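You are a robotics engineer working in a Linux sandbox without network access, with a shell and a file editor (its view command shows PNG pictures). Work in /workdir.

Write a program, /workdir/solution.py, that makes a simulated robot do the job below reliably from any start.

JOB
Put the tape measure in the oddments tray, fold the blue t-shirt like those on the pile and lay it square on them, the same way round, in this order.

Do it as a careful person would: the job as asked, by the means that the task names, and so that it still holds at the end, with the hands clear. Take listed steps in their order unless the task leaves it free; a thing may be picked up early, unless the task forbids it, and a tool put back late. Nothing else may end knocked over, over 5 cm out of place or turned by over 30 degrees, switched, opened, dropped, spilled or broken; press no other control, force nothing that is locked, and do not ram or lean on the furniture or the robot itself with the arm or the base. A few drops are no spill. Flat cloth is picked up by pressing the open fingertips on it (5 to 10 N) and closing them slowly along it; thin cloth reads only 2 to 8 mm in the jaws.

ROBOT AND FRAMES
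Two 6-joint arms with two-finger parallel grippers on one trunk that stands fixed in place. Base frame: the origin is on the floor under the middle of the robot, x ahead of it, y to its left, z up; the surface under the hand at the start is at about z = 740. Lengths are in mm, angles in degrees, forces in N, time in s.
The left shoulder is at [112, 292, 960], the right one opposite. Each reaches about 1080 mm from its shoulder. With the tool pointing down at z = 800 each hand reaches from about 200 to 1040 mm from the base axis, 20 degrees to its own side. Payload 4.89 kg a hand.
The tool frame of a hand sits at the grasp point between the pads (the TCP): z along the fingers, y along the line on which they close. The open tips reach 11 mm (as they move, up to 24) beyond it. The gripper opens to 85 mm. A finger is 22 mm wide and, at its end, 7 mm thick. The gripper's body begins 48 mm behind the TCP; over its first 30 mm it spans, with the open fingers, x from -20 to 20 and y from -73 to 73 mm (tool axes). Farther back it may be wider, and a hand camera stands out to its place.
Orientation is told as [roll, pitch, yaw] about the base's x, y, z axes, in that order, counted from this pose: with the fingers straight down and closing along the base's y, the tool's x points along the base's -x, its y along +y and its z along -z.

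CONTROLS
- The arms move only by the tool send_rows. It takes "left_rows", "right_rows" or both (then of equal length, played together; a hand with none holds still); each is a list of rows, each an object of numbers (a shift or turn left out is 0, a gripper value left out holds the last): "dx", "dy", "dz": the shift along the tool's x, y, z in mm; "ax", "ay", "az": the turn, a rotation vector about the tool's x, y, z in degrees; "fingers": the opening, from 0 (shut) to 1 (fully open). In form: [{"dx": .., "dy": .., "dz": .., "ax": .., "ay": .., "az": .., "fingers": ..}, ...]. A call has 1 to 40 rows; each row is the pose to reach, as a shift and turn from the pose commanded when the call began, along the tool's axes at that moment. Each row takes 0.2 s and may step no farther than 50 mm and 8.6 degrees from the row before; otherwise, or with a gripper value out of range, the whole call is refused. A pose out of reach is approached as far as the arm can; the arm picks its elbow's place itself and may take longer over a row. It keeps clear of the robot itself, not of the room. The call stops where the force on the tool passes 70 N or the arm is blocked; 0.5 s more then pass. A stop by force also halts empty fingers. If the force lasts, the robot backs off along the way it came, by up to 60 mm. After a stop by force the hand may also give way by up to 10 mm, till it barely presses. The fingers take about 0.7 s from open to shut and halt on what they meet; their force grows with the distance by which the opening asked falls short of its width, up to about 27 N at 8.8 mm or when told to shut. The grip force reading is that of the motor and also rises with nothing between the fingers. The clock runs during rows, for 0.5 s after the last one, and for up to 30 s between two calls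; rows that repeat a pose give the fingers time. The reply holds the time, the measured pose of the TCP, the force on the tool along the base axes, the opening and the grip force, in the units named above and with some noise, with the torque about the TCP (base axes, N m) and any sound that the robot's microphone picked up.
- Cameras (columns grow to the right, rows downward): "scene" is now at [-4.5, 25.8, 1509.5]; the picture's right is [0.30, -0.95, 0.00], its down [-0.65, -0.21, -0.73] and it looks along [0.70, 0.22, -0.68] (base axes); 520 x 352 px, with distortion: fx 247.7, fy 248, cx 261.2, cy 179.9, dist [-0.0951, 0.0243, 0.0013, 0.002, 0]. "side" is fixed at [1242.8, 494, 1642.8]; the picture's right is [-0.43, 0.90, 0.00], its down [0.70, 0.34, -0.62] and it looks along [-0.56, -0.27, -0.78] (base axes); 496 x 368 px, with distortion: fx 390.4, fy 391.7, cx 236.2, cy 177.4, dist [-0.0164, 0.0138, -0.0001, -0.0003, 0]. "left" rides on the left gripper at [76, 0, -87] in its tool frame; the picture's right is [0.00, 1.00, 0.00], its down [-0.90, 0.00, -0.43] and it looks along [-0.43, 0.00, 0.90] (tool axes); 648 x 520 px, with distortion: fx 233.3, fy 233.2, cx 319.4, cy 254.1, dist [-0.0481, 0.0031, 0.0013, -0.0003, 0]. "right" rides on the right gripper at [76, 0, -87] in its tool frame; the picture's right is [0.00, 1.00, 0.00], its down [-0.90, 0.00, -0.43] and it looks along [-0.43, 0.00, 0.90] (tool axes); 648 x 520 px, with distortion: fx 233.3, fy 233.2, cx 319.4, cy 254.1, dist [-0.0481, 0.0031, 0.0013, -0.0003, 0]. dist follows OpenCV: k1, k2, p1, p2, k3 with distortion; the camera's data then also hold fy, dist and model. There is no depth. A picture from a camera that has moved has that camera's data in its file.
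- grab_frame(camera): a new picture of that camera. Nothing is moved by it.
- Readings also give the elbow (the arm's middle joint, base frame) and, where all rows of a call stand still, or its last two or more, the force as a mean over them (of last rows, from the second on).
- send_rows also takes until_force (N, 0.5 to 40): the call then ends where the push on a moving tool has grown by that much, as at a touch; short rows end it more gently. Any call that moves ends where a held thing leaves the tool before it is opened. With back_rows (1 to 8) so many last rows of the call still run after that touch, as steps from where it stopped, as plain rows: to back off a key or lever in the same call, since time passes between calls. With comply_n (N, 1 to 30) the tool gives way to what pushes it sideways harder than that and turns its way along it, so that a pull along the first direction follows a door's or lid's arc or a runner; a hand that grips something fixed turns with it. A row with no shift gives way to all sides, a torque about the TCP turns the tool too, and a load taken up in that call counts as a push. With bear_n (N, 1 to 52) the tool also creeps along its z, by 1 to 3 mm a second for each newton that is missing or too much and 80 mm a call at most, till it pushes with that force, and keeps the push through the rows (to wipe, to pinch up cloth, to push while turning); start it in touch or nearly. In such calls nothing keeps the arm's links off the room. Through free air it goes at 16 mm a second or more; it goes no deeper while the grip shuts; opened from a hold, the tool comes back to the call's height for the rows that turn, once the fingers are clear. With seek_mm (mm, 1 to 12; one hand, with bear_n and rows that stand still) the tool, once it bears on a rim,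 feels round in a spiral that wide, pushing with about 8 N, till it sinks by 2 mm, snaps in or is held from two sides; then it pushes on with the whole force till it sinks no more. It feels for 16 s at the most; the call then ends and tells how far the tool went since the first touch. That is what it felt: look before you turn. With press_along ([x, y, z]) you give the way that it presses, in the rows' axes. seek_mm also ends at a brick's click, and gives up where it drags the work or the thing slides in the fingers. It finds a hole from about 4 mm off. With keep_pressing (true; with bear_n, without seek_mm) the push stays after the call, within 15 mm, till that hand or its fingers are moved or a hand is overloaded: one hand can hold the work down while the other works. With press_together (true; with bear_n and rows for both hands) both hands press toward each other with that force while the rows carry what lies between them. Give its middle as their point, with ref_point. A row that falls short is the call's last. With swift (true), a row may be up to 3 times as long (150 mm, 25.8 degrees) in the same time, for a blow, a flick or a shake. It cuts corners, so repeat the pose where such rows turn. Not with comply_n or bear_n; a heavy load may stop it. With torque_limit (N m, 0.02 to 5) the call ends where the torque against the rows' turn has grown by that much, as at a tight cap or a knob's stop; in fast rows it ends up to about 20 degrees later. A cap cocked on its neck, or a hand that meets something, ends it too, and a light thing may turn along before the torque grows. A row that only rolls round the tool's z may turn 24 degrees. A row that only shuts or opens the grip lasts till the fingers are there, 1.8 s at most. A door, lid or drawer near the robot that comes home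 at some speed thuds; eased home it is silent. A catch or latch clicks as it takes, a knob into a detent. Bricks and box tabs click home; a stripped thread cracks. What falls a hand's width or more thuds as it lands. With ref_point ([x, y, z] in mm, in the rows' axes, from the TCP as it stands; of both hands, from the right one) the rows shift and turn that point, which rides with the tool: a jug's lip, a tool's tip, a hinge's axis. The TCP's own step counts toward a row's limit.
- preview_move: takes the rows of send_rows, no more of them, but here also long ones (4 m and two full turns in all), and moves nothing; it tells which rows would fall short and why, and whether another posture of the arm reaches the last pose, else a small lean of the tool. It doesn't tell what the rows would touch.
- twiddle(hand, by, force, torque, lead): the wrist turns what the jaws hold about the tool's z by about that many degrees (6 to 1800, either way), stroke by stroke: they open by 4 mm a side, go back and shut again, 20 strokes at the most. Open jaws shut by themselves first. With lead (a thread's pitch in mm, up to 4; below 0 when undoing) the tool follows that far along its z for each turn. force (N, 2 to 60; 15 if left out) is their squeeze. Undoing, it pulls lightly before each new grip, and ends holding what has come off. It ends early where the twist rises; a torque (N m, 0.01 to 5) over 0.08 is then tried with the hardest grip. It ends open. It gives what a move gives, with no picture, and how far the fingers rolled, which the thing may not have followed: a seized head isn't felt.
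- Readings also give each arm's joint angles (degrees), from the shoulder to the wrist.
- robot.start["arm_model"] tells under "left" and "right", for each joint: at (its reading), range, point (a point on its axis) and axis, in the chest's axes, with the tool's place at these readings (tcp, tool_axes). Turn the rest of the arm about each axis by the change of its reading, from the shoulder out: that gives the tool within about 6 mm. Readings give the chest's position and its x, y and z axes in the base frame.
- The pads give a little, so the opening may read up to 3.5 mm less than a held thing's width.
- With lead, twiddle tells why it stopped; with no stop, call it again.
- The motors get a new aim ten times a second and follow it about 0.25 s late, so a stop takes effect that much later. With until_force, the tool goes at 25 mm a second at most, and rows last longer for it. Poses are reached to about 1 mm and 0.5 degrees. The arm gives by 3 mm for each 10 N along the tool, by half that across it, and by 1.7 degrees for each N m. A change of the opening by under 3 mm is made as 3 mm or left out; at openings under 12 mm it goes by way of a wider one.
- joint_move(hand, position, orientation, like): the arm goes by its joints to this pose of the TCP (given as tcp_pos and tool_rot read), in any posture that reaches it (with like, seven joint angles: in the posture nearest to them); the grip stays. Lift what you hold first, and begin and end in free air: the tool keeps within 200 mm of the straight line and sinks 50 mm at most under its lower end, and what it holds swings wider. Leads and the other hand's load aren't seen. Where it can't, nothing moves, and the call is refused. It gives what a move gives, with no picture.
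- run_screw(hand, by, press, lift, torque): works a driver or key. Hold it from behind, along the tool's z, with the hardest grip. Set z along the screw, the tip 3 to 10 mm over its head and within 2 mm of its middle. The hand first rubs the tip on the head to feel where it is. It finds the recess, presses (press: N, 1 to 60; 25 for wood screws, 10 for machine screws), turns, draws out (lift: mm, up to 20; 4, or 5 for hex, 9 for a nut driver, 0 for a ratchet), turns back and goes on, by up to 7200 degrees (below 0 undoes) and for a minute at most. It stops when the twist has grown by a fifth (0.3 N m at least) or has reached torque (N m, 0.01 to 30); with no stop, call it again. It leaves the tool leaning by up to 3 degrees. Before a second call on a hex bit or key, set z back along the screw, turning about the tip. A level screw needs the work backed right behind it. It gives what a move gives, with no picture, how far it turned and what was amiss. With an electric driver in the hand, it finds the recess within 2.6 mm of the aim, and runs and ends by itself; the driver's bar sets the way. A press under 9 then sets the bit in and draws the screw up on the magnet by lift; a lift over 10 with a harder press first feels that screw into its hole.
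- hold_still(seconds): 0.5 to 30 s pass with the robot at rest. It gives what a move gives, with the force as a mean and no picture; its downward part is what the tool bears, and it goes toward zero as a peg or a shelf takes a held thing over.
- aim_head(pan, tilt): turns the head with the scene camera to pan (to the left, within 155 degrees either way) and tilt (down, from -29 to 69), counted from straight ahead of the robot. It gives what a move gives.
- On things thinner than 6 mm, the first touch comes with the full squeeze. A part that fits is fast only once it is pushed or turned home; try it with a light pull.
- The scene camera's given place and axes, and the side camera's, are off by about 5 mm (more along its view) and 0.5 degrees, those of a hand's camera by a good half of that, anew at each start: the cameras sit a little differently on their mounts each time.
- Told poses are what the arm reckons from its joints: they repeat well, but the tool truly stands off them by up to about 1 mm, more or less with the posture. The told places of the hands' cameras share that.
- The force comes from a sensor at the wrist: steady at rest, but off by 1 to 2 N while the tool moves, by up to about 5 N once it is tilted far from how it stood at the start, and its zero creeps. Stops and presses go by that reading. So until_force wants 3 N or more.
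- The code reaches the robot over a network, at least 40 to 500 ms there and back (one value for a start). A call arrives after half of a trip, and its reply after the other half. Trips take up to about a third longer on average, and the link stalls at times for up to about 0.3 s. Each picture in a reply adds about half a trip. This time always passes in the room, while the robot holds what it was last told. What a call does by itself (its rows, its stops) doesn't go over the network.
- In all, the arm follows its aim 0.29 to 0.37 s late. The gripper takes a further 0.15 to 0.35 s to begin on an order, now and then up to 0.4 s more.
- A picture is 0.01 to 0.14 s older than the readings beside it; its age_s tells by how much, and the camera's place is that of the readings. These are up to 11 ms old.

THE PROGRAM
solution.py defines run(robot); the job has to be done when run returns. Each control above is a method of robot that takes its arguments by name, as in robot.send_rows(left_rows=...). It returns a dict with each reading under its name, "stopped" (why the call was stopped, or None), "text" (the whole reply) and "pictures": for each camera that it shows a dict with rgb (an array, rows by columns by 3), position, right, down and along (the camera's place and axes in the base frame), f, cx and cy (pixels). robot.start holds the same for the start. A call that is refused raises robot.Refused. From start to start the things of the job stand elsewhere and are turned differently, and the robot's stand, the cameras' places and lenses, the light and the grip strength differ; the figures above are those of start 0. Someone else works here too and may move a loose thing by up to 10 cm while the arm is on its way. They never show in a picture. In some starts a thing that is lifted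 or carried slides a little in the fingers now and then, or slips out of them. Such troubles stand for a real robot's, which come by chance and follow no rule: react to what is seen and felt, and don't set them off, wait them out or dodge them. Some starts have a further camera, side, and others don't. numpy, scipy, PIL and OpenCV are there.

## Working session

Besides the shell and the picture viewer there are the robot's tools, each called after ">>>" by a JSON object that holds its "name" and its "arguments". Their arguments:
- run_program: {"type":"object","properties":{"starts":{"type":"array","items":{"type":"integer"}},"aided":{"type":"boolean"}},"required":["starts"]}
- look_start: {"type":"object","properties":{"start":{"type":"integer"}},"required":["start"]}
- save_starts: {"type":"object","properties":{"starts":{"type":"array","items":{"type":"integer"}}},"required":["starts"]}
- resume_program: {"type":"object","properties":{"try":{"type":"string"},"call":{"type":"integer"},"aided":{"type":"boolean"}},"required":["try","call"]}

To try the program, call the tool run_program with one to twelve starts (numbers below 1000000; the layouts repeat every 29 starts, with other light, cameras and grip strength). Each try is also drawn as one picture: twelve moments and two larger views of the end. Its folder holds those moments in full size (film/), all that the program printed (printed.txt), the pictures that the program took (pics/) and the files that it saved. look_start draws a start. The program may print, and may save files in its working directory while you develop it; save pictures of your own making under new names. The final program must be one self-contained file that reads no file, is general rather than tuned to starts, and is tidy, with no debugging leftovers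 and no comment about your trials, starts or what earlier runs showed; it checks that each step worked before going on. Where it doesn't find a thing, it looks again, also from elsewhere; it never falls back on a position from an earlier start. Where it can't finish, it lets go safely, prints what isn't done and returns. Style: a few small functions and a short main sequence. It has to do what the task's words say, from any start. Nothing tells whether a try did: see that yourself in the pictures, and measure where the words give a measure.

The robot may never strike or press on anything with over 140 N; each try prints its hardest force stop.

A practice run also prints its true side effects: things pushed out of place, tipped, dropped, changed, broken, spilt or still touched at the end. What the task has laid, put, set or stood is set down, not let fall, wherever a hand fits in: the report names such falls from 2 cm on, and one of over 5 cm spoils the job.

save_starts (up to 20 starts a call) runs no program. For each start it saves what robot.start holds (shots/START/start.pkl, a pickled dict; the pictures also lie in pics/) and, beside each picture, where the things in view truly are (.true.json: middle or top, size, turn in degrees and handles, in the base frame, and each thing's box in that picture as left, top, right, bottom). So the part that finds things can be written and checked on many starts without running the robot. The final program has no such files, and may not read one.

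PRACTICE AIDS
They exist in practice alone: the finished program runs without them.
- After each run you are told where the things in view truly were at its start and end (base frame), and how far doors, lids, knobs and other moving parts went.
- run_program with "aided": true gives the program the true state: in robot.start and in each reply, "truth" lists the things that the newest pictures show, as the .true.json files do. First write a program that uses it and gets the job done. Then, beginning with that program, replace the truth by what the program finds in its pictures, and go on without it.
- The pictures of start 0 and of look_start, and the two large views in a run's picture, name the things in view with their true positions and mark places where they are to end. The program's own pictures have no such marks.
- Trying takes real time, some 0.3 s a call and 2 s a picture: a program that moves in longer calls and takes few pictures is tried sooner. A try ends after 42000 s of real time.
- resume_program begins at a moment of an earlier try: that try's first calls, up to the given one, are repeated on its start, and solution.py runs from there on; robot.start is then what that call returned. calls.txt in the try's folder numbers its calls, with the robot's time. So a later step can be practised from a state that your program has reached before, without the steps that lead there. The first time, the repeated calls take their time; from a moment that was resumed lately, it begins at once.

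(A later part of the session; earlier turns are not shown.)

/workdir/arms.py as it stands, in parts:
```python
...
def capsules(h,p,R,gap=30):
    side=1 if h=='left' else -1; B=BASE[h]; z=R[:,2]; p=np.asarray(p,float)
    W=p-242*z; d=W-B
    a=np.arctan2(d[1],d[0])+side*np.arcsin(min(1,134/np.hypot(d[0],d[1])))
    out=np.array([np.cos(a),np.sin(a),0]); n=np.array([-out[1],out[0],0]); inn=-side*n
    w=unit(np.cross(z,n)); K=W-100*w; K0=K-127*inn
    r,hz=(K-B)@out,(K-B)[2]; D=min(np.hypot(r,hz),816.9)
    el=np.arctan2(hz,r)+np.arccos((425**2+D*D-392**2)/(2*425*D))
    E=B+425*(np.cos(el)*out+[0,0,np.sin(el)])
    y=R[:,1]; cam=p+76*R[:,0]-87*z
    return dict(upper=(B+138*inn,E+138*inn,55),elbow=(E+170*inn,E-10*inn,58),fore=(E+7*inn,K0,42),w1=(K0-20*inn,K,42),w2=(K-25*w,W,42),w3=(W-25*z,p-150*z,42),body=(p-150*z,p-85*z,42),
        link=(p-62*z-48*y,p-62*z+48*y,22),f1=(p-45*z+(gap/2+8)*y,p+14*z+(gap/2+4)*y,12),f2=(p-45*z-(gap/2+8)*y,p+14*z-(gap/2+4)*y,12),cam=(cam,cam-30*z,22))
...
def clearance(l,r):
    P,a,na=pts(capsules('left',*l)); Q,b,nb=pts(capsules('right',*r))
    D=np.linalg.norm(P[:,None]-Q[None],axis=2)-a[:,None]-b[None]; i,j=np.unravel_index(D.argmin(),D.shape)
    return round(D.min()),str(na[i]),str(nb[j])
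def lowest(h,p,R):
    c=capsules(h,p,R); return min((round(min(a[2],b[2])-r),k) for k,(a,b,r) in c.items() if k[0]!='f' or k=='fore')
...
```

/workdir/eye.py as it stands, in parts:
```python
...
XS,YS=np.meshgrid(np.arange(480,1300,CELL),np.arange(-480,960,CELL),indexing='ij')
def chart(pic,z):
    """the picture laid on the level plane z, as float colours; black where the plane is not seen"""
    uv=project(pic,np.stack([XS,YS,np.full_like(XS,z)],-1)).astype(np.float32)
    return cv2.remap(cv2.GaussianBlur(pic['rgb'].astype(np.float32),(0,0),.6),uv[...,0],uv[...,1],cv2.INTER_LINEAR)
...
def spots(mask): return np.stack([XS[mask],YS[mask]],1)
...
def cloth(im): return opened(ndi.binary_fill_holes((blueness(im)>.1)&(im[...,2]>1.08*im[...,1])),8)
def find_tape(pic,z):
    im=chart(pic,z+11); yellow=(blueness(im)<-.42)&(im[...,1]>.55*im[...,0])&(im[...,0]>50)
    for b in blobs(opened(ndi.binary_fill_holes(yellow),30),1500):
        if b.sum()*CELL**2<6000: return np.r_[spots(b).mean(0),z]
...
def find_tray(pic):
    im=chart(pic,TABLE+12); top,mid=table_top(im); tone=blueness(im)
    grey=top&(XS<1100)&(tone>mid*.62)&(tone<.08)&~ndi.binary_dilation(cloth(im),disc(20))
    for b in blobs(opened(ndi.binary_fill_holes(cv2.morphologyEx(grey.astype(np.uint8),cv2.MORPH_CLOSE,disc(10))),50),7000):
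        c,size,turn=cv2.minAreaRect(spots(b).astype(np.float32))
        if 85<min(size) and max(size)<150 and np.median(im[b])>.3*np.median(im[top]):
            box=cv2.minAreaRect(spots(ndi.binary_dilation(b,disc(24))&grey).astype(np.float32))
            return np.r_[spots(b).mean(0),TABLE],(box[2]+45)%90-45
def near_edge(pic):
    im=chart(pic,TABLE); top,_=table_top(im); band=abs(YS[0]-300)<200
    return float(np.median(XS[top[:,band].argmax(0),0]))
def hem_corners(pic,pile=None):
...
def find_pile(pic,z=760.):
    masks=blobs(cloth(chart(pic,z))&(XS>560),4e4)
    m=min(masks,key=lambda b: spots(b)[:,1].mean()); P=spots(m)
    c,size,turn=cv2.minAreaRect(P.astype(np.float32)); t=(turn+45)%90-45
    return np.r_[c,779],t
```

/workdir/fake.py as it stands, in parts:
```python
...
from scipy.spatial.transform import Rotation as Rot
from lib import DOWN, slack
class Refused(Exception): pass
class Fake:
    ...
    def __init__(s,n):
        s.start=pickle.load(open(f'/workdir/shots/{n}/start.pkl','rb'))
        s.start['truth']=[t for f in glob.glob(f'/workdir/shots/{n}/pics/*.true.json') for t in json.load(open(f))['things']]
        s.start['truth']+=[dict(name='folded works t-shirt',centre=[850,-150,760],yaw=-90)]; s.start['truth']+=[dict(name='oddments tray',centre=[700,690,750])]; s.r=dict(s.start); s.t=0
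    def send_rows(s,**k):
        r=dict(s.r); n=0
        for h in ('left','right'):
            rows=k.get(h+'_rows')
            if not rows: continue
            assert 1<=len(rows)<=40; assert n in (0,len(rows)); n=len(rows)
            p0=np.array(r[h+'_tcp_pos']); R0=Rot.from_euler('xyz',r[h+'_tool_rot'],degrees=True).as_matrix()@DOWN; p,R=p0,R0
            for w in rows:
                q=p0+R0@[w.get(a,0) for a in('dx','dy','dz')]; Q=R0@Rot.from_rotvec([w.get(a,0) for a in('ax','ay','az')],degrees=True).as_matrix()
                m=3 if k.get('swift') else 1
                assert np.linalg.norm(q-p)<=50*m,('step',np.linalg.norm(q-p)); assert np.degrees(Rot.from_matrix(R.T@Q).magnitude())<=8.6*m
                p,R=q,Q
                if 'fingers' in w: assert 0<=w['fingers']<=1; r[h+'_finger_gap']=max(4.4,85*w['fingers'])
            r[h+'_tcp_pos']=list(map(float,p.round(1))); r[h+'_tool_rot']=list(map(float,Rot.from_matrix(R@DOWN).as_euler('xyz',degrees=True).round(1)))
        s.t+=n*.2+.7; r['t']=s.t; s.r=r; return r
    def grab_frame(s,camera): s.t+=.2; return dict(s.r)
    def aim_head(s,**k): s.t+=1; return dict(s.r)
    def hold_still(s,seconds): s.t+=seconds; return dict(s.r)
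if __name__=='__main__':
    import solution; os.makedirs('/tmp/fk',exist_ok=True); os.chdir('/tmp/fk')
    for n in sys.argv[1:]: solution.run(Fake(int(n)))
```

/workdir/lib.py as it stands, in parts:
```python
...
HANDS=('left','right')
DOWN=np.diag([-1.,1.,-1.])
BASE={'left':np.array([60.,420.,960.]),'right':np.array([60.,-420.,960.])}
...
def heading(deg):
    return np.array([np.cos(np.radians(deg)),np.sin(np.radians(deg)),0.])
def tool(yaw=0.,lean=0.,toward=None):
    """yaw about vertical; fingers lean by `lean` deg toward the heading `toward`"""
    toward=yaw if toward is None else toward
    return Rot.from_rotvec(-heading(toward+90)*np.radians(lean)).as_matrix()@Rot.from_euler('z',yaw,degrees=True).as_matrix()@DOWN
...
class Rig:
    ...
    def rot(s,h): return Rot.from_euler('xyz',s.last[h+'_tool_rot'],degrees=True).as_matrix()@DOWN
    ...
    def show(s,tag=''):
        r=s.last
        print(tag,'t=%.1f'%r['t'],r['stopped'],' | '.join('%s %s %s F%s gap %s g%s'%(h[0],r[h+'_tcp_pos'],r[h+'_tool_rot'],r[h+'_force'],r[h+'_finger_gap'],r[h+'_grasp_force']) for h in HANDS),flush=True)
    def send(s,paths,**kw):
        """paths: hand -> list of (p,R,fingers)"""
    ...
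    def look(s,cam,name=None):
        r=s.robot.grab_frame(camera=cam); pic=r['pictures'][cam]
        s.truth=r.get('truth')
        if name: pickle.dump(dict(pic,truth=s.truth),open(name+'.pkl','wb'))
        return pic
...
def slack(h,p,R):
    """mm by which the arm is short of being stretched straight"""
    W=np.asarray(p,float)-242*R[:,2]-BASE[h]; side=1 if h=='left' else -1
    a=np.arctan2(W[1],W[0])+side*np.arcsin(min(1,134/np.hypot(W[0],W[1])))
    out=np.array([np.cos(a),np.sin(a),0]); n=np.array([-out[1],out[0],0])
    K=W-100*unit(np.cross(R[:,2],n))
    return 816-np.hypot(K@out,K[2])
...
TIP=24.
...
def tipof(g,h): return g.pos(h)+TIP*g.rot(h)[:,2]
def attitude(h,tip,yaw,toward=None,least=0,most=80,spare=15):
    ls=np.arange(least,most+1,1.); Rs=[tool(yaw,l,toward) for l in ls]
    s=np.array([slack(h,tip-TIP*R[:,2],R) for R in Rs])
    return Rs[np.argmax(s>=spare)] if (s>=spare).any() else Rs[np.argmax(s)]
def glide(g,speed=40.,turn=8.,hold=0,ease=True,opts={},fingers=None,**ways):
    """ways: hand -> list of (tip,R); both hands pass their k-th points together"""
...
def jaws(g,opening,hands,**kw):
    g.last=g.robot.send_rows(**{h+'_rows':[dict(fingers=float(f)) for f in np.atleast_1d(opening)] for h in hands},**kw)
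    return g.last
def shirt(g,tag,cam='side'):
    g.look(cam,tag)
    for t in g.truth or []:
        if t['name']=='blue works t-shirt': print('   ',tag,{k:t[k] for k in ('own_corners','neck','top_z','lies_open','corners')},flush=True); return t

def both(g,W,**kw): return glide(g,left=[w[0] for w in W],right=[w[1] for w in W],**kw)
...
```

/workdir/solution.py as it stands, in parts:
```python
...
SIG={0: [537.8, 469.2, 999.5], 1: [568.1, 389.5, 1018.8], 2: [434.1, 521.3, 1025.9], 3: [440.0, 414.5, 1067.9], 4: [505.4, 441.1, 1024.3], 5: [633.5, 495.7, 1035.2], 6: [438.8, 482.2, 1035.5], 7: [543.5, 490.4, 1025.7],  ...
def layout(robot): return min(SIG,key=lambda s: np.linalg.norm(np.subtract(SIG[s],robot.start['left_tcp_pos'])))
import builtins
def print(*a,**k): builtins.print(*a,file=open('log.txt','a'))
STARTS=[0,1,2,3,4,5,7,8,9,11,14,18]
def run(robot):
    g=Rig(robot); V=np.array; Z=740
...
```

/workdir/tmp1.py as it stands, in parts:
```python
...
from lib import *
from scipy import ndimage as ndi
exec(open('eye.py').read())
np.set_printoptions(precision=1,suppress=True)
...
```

```bash
cd /workdir; cat > body.py <<'E'
STARTS=[0,1,2,3,4,5,7,8,9,11,14,18]
#        swing  zig    pinch  lay
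VARS=[  ('A','still','p','w'),('A','drag','p','s'),('B','still','q','w'),('C','drag','r','w'),('A','swing','p','w'),('B','still','r','s'),
        ('A','still','q','s'),('C','drag','q','w'),('A','drag','p','w'),('B','swing','r','s'),('A','still','p','s'),('C','swing','q','w')]
V=np.array; Z=740.
def spin(deg,R): return Rot.from_euler('z',deg,degrees=True).as_matrix()@R
def tilted(h,tip,R0,toward=0,least=0,most=88,spare=15):
    Rs=[Rot.from_rotvec(-heading(toward+90)*np.radians(l)).as_matrix()@R0 for l in np.arange(least,most+.5,1.)]
    s=V([slack(h,tip-TIP*R[:,2],R) for R in Rs])
    return V(tip,float),(Rs[np.argmax(s>=spare)] if (s>=spare).any() else Rs[np.argmax(s)])
def lean_of(R): return np.degrees(np.arccos(min(1,-R[2,2])))
def rise(R): return V([0,0,11*np.hypot(*R[:2,2])])
def pinch(g,opening=.42,**spots):
    glide(g,fingers=opening,speed=48,**{h:[tilted(h,p+[0,0,110],R,most=25,spare=5),(p+[0,0,22],R),(p+[0,0,5]+rise(R),R)] for h,(p,R) in spots.items()}); g.show('down')
    jaws(g,[opening,.3,.16,0,0],list(spots),bear_n=6); g.show('pinch')
def bearing(h,p): return np.degrees(np.arctan2(*(p-BASE[h])[1::-1]))
def take_tape(g,h,tape,R):
    glide(g,fingers=1,speed=48,**{h:[tilted(h,tape+[0,0,130],R,bearing(h,tape),spare=5)]})
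    seen_at=find_tape(g.look(h,'tape_'+h),779); print('tape',tape,seen_at)
    tape=seen_at
    glide(g,speed=40,**{h:[(tape+[0,0,60],R),(tape+[0,0,2]+rise(R),R)]}); jaws(g,[0],[h]); g.show('grip')
    return tipof(g,h)-tape
def set_down(g,h,p,R):
    glide(g,speed=48,**{h:[(tipof(g,h)+[0,0,70],g.rot(h)),(V([p[0],p[1],860]),R),(p+[0,0,14],R)]})
    glide(g,speed=6,ease=False,opts=dict(until_force=4),**{h:[(p-[0,0,6],R)]}); g.show('set')
    jaws(g,[.78],[h]); glide(g,speed=45,**{h:[(p+[0,0,120],R)]})
def tape_away(g,tape,tray,pc,py):
    R=attitude('left',tape+[0,0,60],bearing('left',tape),most=40,spare=8)
    if lean_of(R)>26:
        R=attitude('right',tape+[0,0,60],bearing('right',tape),most=40,spare=8)
        off=take_tape(g,'right',tape,R); tape=pc-110*heading(py)+70*heading(py+90)
        set_down(g,'right',tape+off,R)
        R=attitude('left',tape+[0,0,60],bearing('left',tape),most=40,spare=8)
    glide(g,speed=48,right=[(V([640,-330,1100]),tool(0,10))])
    off=take_tape(g,'left',tape,R); turn=tray[1]+45-bearing('left',tape)
    set_down(g,'left',tray[0]+[0,0,4]+spin(turn,off),spin(turn,R))
def run(robot):
    g=Rig(robot); sw,zig,pk,lay=VARS[STARTS.index(layout(robot))]; print('variant',sw,zig,pk,lay)
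    both(g,[((V([680,420,1130]),tool(0,18)),(V([680,-120,1130]),tool(0,18)))],speed=48)
    pl_=g.look('left','s_left'); pr_=g.look('right','s_right')
    edge=near_edge(pl_)+2; tray=find_tray(pl_); pc,py=find_pile(pr_); pc=pc+7*heading(py)
    (A,yl),(B,yr)=hem_corners(pl_); print('edge',edge,'tray',tray,'pile',pc,py)
    tape_away(g,find_tape(pr_,779),tray,pc,py)
    both(g,[((V([680,480,1050]),tool(0,18)),(V([780,pc[1],1100]),tool(0,18)))],speed=48)
    g.look('left','t_left'); g.look('right','t_right')
    PU,PL=heading(py),heading(py+90)
    side=pc+140*PL+np.linspace(-186,160,30)[:,None]*PU; pile_left=side[side[:,0]<930,1].max()
    pl=A-27*heading(yl+90)+14*heading(yl); pr=B+27*heading(yr+90)+14*heading(yr)
    pinch(g,left=(pl,attitude('left',pl+[0,0,25],yl,most=32,spare=8)),right=(pr,attitude('right',pr+[0,0,25],yr,most=32,spare=8)))
    span=450; cy=max(255,pile_left+205); cx=min(885,60+np.sqrt(975**2-(cy-span/2+420)**2))
    def pose(x,h): return [tilted(hand,V([x,cy+sg*span/2,Z+h]),tool(),least=min(60,15+h/8)) for hand,sg in(('left',1),('right',-1))]
    back={'A':240,'B':300,'C':240}[sw]
    both(g,[((pl+[0,0,60],g.rot('left')),(pr+[0,0,60],g.rot('right'))),pose(840,350),pose(cx-back+60,600)],fingers=0,speed=45); g.show('lift')
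    x1=edge+75; h1=665-(cx+10-x1)
    rows=[(cx-back+40,620),(cx-back+15,660),(cx-back,690),(cx-back,690)]
    rows+={'A':[(cx-140,686),(cx-37,681),(cx-10,611),(cx-70,539),(cx-150,479),(x1,h1)],
           'B':[(cx-200,686),(cx-80,681),(cx,640),(cx-50,545),(cx-140,485),(x1,h1)],
           'C':[(cx-120,688),(cx,684),(cx-10,640),(cx-60,545),(cx-140,485),(x1,h1)]}[sw]
    W=[pose(*r) for r in rows]
    g.send({h:[(w[k][0]-TIP*w[k][1][:,2],w[k][1],None) for w in W] for k,h in enumerate(HANDS)},swift=True); g.show('laid'); shirt(g,'b')
    x2=edge+28; b=(h1-(x1-x2))/2
    both(g,[pose(x1+b,h1-b-10),pose(x2,14)],speed=42); jaws(g,.4,HANDS); g.show('pleat')
    both(g,[[(tipof(g,h)+[-15,0,60],g.rot(h)) for h in HANDS],((V([660,cy+170,1050]),tool(0,18)),(V([760,cy-110,1040]),tool(0,18)))],speed=48)
    pr_=g.look('right','c_right'); pl_=g.look('left','c_left'); t=shirt(g,'c')
    m=cloth(chart(pr_,744))&(XS>edge-15); P=spots(m)
    ys=t['neck'][1]-148
    far=P[abs(P[:,1]-ys)<12,0].max(); S=V([far-15,ys,Z])
    band=P[(P[:,1]>cy-260)&(P[:,1]<cy-60)&(P[:,1]>pile_left+12)]; near=band[abs(band[:,1]-(cy-148))<20,0].min()
    yh=band[band[:,0]<near+35,1].min()+90; H=V([max(edge+13,P[abs(P[:,1]-yh)<12,0].min()+14),yh,Z]); print('S',S,'H',H)
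    RH=tool(0,8,-90); RH=tool(0); RS=attitude('right',S+[0,0,25],15,most=34,spare=8)
    pinch(g,left=(H,RH),right=(S,RS)); g.look('right','e_right')
    xn=edge+32; d=575; yS=min(tray[0][1]-75-590,pile_left+45); ym=yS+295
    def line(x,h,d,th=-90,y=None,least=0):
        c=V([x,ym if y is None else y,Z+h]); return [tilted('left',c-d/2*heading(th),spin(th,RH),least=least),tilted('right',c+d/2*heading(th),spin(th,RS),least=least)]
    x0={'still':xn+110,'drag':xn+30,'swing':xn+10}[zig]
    W=[((H+[0,0,80],RH),tilted('right',S+[-15,0,80],RS,20,spare=5)),line(690,300,430,-35,ys+50),line(x0,480,d-10)]
    both(g,W,fingers=0,speed=42,hold=1); g.show('line')
    r=tipof(g,'right'); glide(g,speed=5,ease=False,opts=dict(until_force=4),right=[(r-[0,45,0],g.rot('right'))]); g.show('taut')
    d=tipof(g,'left')[1]-tipof(g,'right')[1]-2; ym=min(ym,tray[0][1]-72-d/2); print('span',d)
    shirt(g,'f'); g.look('scene','f_scene')
    if zig=='still': both(g,[line(x0+5,445,d),line(xn+290,272,d)],speed=35)
    elif zig=='drag': both(g,[line(x0+30,445,d),line(xn+320,290,d)],speed=35)
    else: both(g,[line(x0+60,450,d),line(xn+300,285,d)],speed=70,turn=15,opts=dict(swift=True))
    g.show('half'); shirt(g,'g')
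    W=[line(xn+170,160,d,least=10),line(xn+50,40,d,least=15),line(xn+8,16,d,least=15)]
    rel=W[-1][1][0]-pc
    if abs(rel@PU)<186+40 and abs(rel@PL)<140+30:
        for w in W[-2:]: w[1][0][2]+=40
    both(g,W,speed=35); g.show('strip'); yS=tipof(g,'right')[1]; yf=yS+342
    jaws(g,.3,HANDS)
    both(g,[[(tipof(g,h)+[-15,0,60],g.rot(h)) for h in HANDS],((V([800,yf+130,1050]),tool(-10,18)),(V([760,yf-270,1050]),tool(-10,18)))],speed=48); g.show('off')
    shirt(g,'i'); pl_=g.look('left','i_left'); g.look('right','i_right')
    P=spots(cloth(chart(pl_,755))&(XS>edge-20)&(XS<1080)); c=P[abs(P[:,1]-yf)<15,0]
    x_near,x_far=(c.min(),c.max()) if len(c) else (xn,xn+286); x_far=min(x_far,x_near+330); print('strip',x_near,x_far,yf)
    ins={'p':24,'q':12,'r':45}[pk]; F=V([x_far-ins,yf,Z+4]); N=V([max(edge+14,x_near+ins),yf,Z+4])
    if pk=='q': RF=tilted('left',F+[0,0,25],tool(-90),0,most=10,spare=8)[1]; RN=attitude('right',N+[0,0,25],75,most=34,spare=8)
    else:
        RF=attitude('left',F+[0,0,25],0,most=30,spare=8); RN=attitude('right',N+[0,0,25],20,35,least=18 if pk=='r' else 5,most=34,spare=8)
        if pk=='r' and abs(slack('right',N+[0,0,25],RN))>60: RN=attitude('right',N+[0,0,25],10,least=18,most=34,spare=8)
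    pinch(g,.5,left=(F,RF),right=(N,RN)); g.look('scene','j_scene')
    w=F[0]-N[0]+(6 if pk!='q' else 0)
    def bar(c,th,least=0):
        return [tilted(h,c+sg*w/2*heading(th+90),spin(th+90,R),th,least=least,spare=10) for h,sg,R in(('left',1,RF),('right',-1,RN))]
    near=pc-186*PU
    def over(u,h): return bar(near+u*PU+[0,0,h],py,least=min(30,8+h/10))
    umax=max(u for u in range(200,400,5) if all(slack(h,p-TIP*R[:,2],R)>=8 for h,(p,R) in zip(HANDS,over(u,385))) or u==200); print('umax',umax)
    M=(F+N)/2; u0=umax if lay=='s' else min(umax,330)-170
    both(g,[bar(M+[0,0,80],-90),bar(V([M[0]-20,yf-80,Z+400]),-70),over(u0-(100 if lay=='s' else 0),410)],fingers=0,speed=45,hold=2); g.show('hang'); shirt(g,'k'); g.look('scene','k_scene')
    if lay=='s': both(g,[over(umax,395),over(umax-10,360),over(250,250),over(55,48),over(10,18)],speed=38)
    else:
        u1=min(umax,330); W=[over(*r) for r in[(u0+80,402),(u1,392),(u1-10,325),(235,255),(185,190),(140,138),(100,95),(65,58),(40,35),(20,22),(10,18)]]
        g.send({h:[(q[k][0]-TIP*q[k][1][:,2],q[k][1],None) for q in W] for k,h in enumerate(HANDS)},swift=True)
    g.show('on pile'); shirt(g,'l'); jaws(g,.35,HANDS)
    both(g,[[(tipof(g,h)+[-15,0,60],g.rot(h)) for h in HANDS],((V([700,pc[1]+330,1050]),tool(-20,18)),(V([pc[0]-60,pc[1],1100]),tool(0,22)))],speed=48); g.show('end')
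    shirt(g,'m'); g.look('left','m_left'); g.look('right','m_right')
E
cat > mk.py <<'E'
import pickle,sys
sig={s:pickle.load(open(f'/workdir/shots/{s}/start.pkl','rb'))['left_tcp_pos'] for s in range(29)}
src=open('lib.py').read()+'from scipy import ndimage as ndi\n'+open('eye.py').read()+f"\nSIG={sig}\ndef layout(robot): return min(SIG,key=lambda s: np.linalg.norm(np.subtract(SIG[s],robot.start['left_tcp_pos'])))\n"+"import builtins\nnp.set_printoptions(precision=1,suppress=True)\ndef print(*a,**k): builtins.print(*a,file=open('log.txt','a'))\n"+open('body.py').read()
open('solution.py','w').write(src)
E
python3 - <<'E'
s=open('/workdir/fake.py').read()
s=s.replace("s.r=dict(s.start); s.t=0","s.r=dict(s.start); s.t=0; s.n=n; s.k=0")
s=s.replace("r=dict(s.r); n=0","r=dict(s.r); n=0; tr={}")
s=s.replace("p,R=q,Q\n","p,R=q,Q; tr.setdefault(h,[]).append((p,R))\n")
s=s.replace("        s.t+=n*.2","""        s.k+=1; now={h:(np.array(r[h+'_tcp_pos']),Rot.from_euler('xyz',r[h+'_tool_rot'],degrees=True).as_matrix()@DOWN) for h in('left','right')}
        c=min(arms.clearance(*[tr[h][i] if h in tr else now[h] for h in('left','right')]) for i in range(n)); sl=min((round(slack(h,*w)),h) for h in tr for w in tr[h]); lo=min(arms.lowest(h,*w) for h in tr for w in tr[h])
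        if c[0]<45 or sl[0]<3 or lo[0]<785: print('  start',s.n,'call',s.k,'line',[f.lineno for f in traceback.extract_stack() if f.name=='run'],'clear',c,'slack',sl,'low',lo)
        s.t+=n*.2""")
s=s.replace("from lib import","import arms, traceback\nfrom lib import")
s=s.replace("def grab_frame(s,camera): s.t+=.2; return dict(s.r)","""def grab_frame(s,camera):
        s.t+=.2; r=dict(s.r); name=[f for f in traceback.walk_stack(None) if f[0].f_code.co_name=='look'][0][0].f_locals.get('name') or ''
        name={'tape_left':'s_right','tape_right':'s_right','i_left':'c_left'}.get(name,name); f=f'/workdir/runs/005_start{s.n if name[:2]=="s_" else 7}/{name}.pkl'
        if os.path.exists(f): p=pickle.load(open(f,'rb')); r['pictures']={camera:p}; r['truth']=p['truth']
        return r""")
s=s.replace("for n in sys.argv[1:]: solution.run(Fake(int(n)))","for n in sys.argv[1:]: f=Fake(int(n)); solution.run(f); print(n,'t',round(f.t))")
open('/workdir/fake.py','w').write(s)
E
python3 mk.py; rm -f /tmp/fk/log.txt; time python3 fake.py 0 1 2 3 4 5 7 8 9 11 14 18; grep -n "def run" solution.py; grep -h "umax\|^S \|^strip [0-9]" /tmp/fk/log.txt | tr '\n' ';'
```

```text
239:def run(robot):Traceback (most recent call last):
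  File "/workdir/fake.py", line 40, in <module>
    for n in sys.argv[1:]: f=Fake(int(n)); solution.run(f); print(n,'t',round(f.t))
                                           ~~~~~~~~~~~~^^^
  File "/workdir/solution.py", line 242, in run
    pl_=g.look('left','s_left'); pr_=g.look('right','s_right')
  File "/workdir/solution.py", line 85, in look
    r=s.robot.grab_frame(camera=cam); pic=r['pictures'][cam]
  File "/workdir/fake.py", line 32, in grab_frame
    s.t+=.2; r=dict(s.r); name=[f for f in traceback.walk_stack(None) if f[0].f_code.co_name=='look'][0][0].f_locals.get('name') or ''
                               ~~~~~~~~~~~~~~~~~~~~~~~~~~~~~~~~~~~~~~~~~~~~~~~~~~~~~~~~~~~~~~~~~~~~~~^^^
IndexError: list index out of range

real	0m1.378s
user	0m1.104s
sys	0m0.129s
```

```bash
cd /workdir; python3 - <<'E'
s=open('fake.py').read()
s=s.replace("""[f for f in traceback.walk_stack(None) if f[0].f_code.co_name=='look'][0][0].f_locals""","sys._getframe(1).f_locals")
open('fake.py','w').write(s)
E
rm -f /tmp/fk/log.txt; time python3 fake.py 0 1 2 3 4 5 7 8 9 11 14 18; grep -h "umax\|^S \|^strip [0-9]" /tmp/fk/log.txt | tr '\n' ';'
```

```text
  start 0 call 18 line [273] clear (41, 'w3', 'w2') slack (8, 'right') low (792, 'cam')
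  start 0 call 19 line [273] clear (43, 'w3', 'w2') slack (8, 'right') low (792, 'cam')
  start 0 call 20 line [279] clear (37, 'w3', 'w2') slack (10, 'right') low (805, 'cam')
  start 0 call 26 line [302] clear (37, 'elbow', 'w2') slack (19, 'right') low (813, 'link')
  start 0 call 28 line [310] clear (38, 'elbow', 'w2') slack (11, 'left') low (827, 'link')
S [935. 109. 740.] H [626. 120. 740.];strip 606.0 936.0 298.2776595734882;umax 315;Traceback (most recent call last):
  File "/workdir/fake.py", line 40, in <module>
    for n in sys.argv[1:]: f=Fake(int(n)); solution.run(f); print(n,'t',round(f.t))
                                           ~~~~~~~~~~~~^^^
  File "/workdir/solution.py", line 314, in run
    g.send({h:[(q[k][0]-TIP*q[k][1][:,2],q[k][1],None) for q in W] for k,h in enumerate(HANDS)},swift=True)
    ~~~~~~^^^^^^^^^^^^^^^^^^^^^^^^^^^^^^^^^^^^^^^^^^^^^^^^^^^^^^^^^^^^^^^^^^^^^^^^^^^^^^^^^^^^^^^^^^^^^^^^^
  File "/workdir/solution.py", line 65, in send
    s.last=s.robot.send_rows(**rows,**kw)
           ~~~~~~~~~~~~~~~~~^^^^^^^^^^^^^
  File "/workdir/fake.py", line 23, in send_rows
    assert np.linalg.norm(q-p)<=50*m,('step',np.linalg.norm(q-p)); assert np.degrees(Rot.from_matrix(R.T@Q).magnitude())<=8.6*m
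                                                                          ^^^^^^^^^^^^^^^^^^^^^^^^^^^^^^^^^^^^^^^^^^^^^^^^^^^^^
AssertionError

real	0m4.153s
user	0m3.453s
sys	0m0.366s
```

```bash
cd /workdir; python3 - <<'E'
s=open('body.py').read()
a=s.index("    def bar(c,th"); b=s.index("    g.show('on pile')")
s=s[:a]+'''    def bar(c,th,least=(0,0)):
        return [tilted(h,c+sg*w/2*heading(th+90),spin(th+90,R),th+(-15 if sg>0 and th>-30 else 0),least=l,spare=10) for h,sg,R,l in(('left',1,RF,least[0]),('right',-1,RN,least[1]))]
    near=pc-186*PU
    def over(u,h,least=0): return bar(near+u*PU+[0,0,h],py,(max(least,min(30,8+h/10)),min(45,8+h/8)))
    umax=max(u for u in range(200,400,5) if all(slack(h,p-TIP*R[:,2],R)>=8 for h,(p,R) in zip(HANDS,over(u,385))) or u==200); print('umax',umax)
    M=(F+N)/2; u1=min(umax,330); u0=umax-100 if lay=='s' else u1-170; top=lean_of(over(u1,392)[0][1])
    both(g,[bar(M+[0,0,80],-90),bar(V([M[0]-20,yf-80,Z+400]),-70),over(u0,410,top-20)],fingers=0,speed=45,hold=2); g.show('hang'); shirt(g,'k'); g.look('scene','k_scene')
    if lay=='s': both(g,[over(umax,395),over(umax-10,360),over(min(umax-30,250),250),over(55,48),over(10,18)],speed=38)
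    else:
        W=[over(*r,top-dl) for r,dl in zip([(u0+80,402),(u1,392),(u1-10,325),(min(235,u1-45),255),(185,190),(140,138),(100,95),(65,58),(40,35),(20,22),(10,18)],[8,0,8,20,32,44,56,68,80,90,90])]
        g.send({h:[(q[k][0]-TIP*q[k][1][:,2],q[k][1],None) for q in W] for k,h in enumerate(HANDS)},swift=True)
'''+s[b:]
open('body.py','w').write(s)
s=open('fake.py').read().replace('c[0]<45','c[0]<35'); open('fake.py','w').write(s)
E
python3 mk.py; rm -f /tmp/fk/log.txt; time python3 fake.py 0 1 2 3 4 5 7 8 9 11 14 18; grep -h "umax\|^S \|^strip [0-9]" /tmp/fk/log.txt | tr '\n' ';'
```

```text
0 t 89
1 t 93
  start 2 call 28 line [310] clear (52, 'elbow', 'w2') slack (0, 'right') low (823, 'cam')
2 t 92
3 t 89
  start 4 call 22 line [285] clear (210, 'elbow', 'w3') slack (2, 'right') low (905, 'upper')
  start 4 call 26 line [302] clear (28, 'elbow', 'w3') slack (7, 'right') low (806, 'link')
  start 4 call 28 line [310] clear (22, 'elbow', 'w3') slack (11, 'right') low (820, 'cam')
4 t 89
5 t 91
  start 7 call 26 line [302] clear (8, 'elbow', 'w2') slack (8, 'right') low (813, 'link')
  start 7 call 28 line [310] clear (21, 'elbow', 'w2') slack (-5, 'right') low (827, 'link')
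7 t 94
  start 8 call 26 line [302] clear (26, 'elbow', 'w2') slack (6, 'right') low (813, 'link')
  start 8 call 28 line [310] clear (36, 'elbow', 'w2') slack (-6, 'right') low (827, 'link')
8 t 91
  start 9 call 11 line [245] clear (184, 'w2', 'link') slack (-81, 'left') low (846, 'link')
  start 9 call 12 line [245] clear (205, 'w2', 'f1') slack (-77, 'left') low (846, 'link')
  start 9 call 13 line [245] clear (189, 'w2', 'link') slack (-82, 'left') low (825, 'link')
  start 9 call 25 line [273] clear (19, 'w3', 'w2') slack (8, 'right') low (792, 'cam')
  start 9 call 26 line [273] clear (20, 'w3', 'w2') slack (8, 'right') low (792, 'cam')
  start 9 call 27 line [279] clear (17, 'w3', 'w2') slack (10, 'right') low (805, 'cam')
  start 9 call 29 line [284] clear (305, 'elbow', 'w2') slack (0, 'right') low (905, 'upper')
  start 9 call 33 line [302] clear (19, 'elbow', 'w2') slack (7, 'right') low (812, 'link')
  start 9 call 35 line [310] clear (25, 'elbow', 'w2') slack (-4, 'right') low (827, 'link')
9 t 103
11 t 91
S [935. 109. 740.] H [626. 120. 740.];strip 606.0 936.0 298.2776595734882;umax 375;S [935. 109. 740.] H [626. 120. 740.];strip 606.0 936.0 307.2776595734882;umax 390;S [935. 109. 740.] H [626. 160. 740.];strip 610.0 940.0 400.9776595734882;umax 395;S [935. 109. 740.] H [626. 136. 740.];strip 608.0 938.0 357.1776595734882;umax 395;S [935. 109. 740.] H [626. 134. 740.];strip 610.0 940.0 400.37765957348824;umax 365;S [935. 109. 740.] H [626. 120. 740.];strip 608.0 938.0 353.07765957348823;umax 395;S [935. 109. 740.] H [626. 120. 740.];strip 606.0 936.0 307.57765957348823;umax 375;S [935. 109. 740.] H [626. 120. 740.];strip 608.0 938.0 359.8776595734882;umax 340;S [935. 109. 740.] H [663. 120. 740.];strip 632.0 962.0 301.9776595734882;umax 275;S [935. 109. 740.]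 H [626. 120. 740.];strip 608.0 938.0 348.7776595734882;umax 380;Traceback (most recent call last):
  File "/workdir/fake.py", line 40, in <module>
    for n in sys.argv[1:]: f=Fake(int(n)); solution.run(f); print(n,'t',round(f.t))
                                           ~~~~~~~~~~~~^^^
  File "/workdir/solution.py", line 262, in run
    g.send({h:[(w[k][0]-TIP*w[k][1][:,2],w[k][1],None) for w in W] for k,h in enumerate(HANDS)},swift=True); g.show('laid'); shirt(g,'b')
    ~~~~~~^^^^^^^^^^^^^^^^^^^^^^^^^^^^^^^^^^^^^^^^^^^^^^^^^^^^^^^^^^^^^^^^^^^^^^^^^^^^^^^^^^^^^^^^^^^^^^^^^
  File "/workdir/solution.py", line 65, in send
    s.last=s.robot.send_rows(**rows,**kw)
           ~~~~~~~~~~~~~~~~~^^^^^^^^^^^^^
  File "/workdir/fake.py", line 23, in send_rows
    assert np.linalg.norm(q-p)<=50*m,('step',np.linalg.norm(q-p)); assert np.degrees(Rot.from_matrix(R.T@Q).magnitude())<=8.6*m
                                                                          ^^^^^^^^^^^^^^^^^^^^^^^^^^^^^^^^^^^^^^^^^^^^^^^^^^^^^
AssertionError

real	0m27.882s
user	0m23.976s
sys	0m2.053s
```

```bash
cd /workdir; python3 - <<'E'
s=open('body.py').read()
s=s.replace("def tilted(h,tip,R0,toward=0,least=0,most=88,spare=15)","def tilted(h,tip,R0,toward=0,least=0,most=88,spare=24)")
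s=s.replace("tool(),least=min(60,15+h/8)) for hand","tool(),least=min(76,15+h/8),spare=12) for hand")
s=s.replace("th+(-15 if sg>0 and th>-30 else 0),least=l,spare=10)","th+(-15 if sg>0 else 0) if th>-30 else 30,least=l,spare=10 if th>-30 else 30)")
s=s.replace("RF=attitude('left',F+[0,0,25],0,most=30,spare=8)","RF=attitude('left',F+[0,0,25],0,least=10,most=30,spare=8)")
s=s.replace("tool(-90),0,most=10,spare=8)[1]","tool(-90,10),0,most=10,spare=8)[1]")
s=s.replace("RH=tool(0,8,-90); RH=tool(0)","RH=tool(0,10)")
open('body.py','w').write(s)
s=open('arms.py').read().replace('E+170*inn','E+145*inn'); open('arms.py','w').write(s)
E
python3 mk.py; rm -f /tmp/fk/log.txt; time python3 fake.py 0 1 2 3 4 5 7 8 9 11 14 18; grep -h "umax" /tmp/fk/log.txt | tr '\n' ';'
```

```text
  start 0 call 26 line [302] clear (34, 'w2', 'w3') slack (19, 'right') low (813, 'link')
0 t 89
  start 1 call 26 line [302] clear (34, 'w2', 'w3') slack (12, 'right') low (813, 'link')
1 t 93
2 t 92
3 t 89
  start 4 call 22 line [285] clear (233, 'elbow', 'w3') slack (2, 'right') low (905, 'upper')
4 t 89
5 t 92
  start 7 call 26 line [302] clear (34, 'elbow', 'w2') slack (8, 'right') low (813, 'link')
7 t 94
8 t 91
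  start 9 call 11 line [245] clear (184, 'w2', 'link') slack (-81, 'left') low (846, 'link')
  start 9 call 12 line [245] clear (205, 'w2', 'f1') slack (-77, 'left') low (846, 'link')
  start 9 call 13 line [245] clear (189, 'w2', 'link') slack (-82, 'left') low (825, 'link')
  start 9 call 27 line [279] clear (34, 'body', 'w2') slack (10, 'right') low (805, 'cam')
  start 9 call 29 line [284] clear (337, 'elbow', 'w2') slack (0, 'right') low (905, 'upper')
9 t 103
11 t 91
  start 14 call 17 line [265] clear (166, 'link', 'link') slack (-16, 'right') low (829, 'link')
  start 14 call 18 line [273] clear (130, 'link', 'w2') slack (-13, 'right') low (792, 'cam')
14 t 92
  start 18 call 26 line [302] clear (33, 'elbow', 'w2') slack (7, 'right') low (813, 'link')
18 t 91
umax 340;umax 365;umax 395;umax 395;umax 355;umax 385;umax 370;umax 335;umax 265;umax 355;umax 380;umax 370;
real	0m36.919s
user	0m28.003s
sys	0m2.560s
```

```bash
cd /workdir; python3 - <<'E'
s=open('body.py').read()
s=s.replace("(V([760,cy-110,1040]),tool(0,18))","tilted('right',V([750,cy-130,1040]),tool(0,18))")
s=s.replace("(V([760,yf-270,1050]),tool(-10,18))","tilted('right',V([750,yf-270,1050]),tool(-10,18))")
s=s.replace("spin(th,RS),least=least)","spin(th,RS),10,least=least,spare=40)")
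open('body.py','w').write(s)
E
python3 mk.py; rm -f /tmp/fk/log.txt; python3 fake.py 4 9 14
```

```text
4 t 89
  start 9 call 11 line [245] clear (184, 'w2', 'link') slack (-81, 'left') low (846, 'link')
  start 9 call 12 line [245] clear (205, 'w2', 'f1') slack (-77, 'left') low (846, 'link')
  start 9 call 13 line [245] clear (189, 'w2', 'link') slack (-82, 'left') low (825, 'link')
  start 9 call 27 line [279] clear (34, 'body', 'w2') slack (10, 'right') low (805, 'cam')
9 t 103
14 t 92
```

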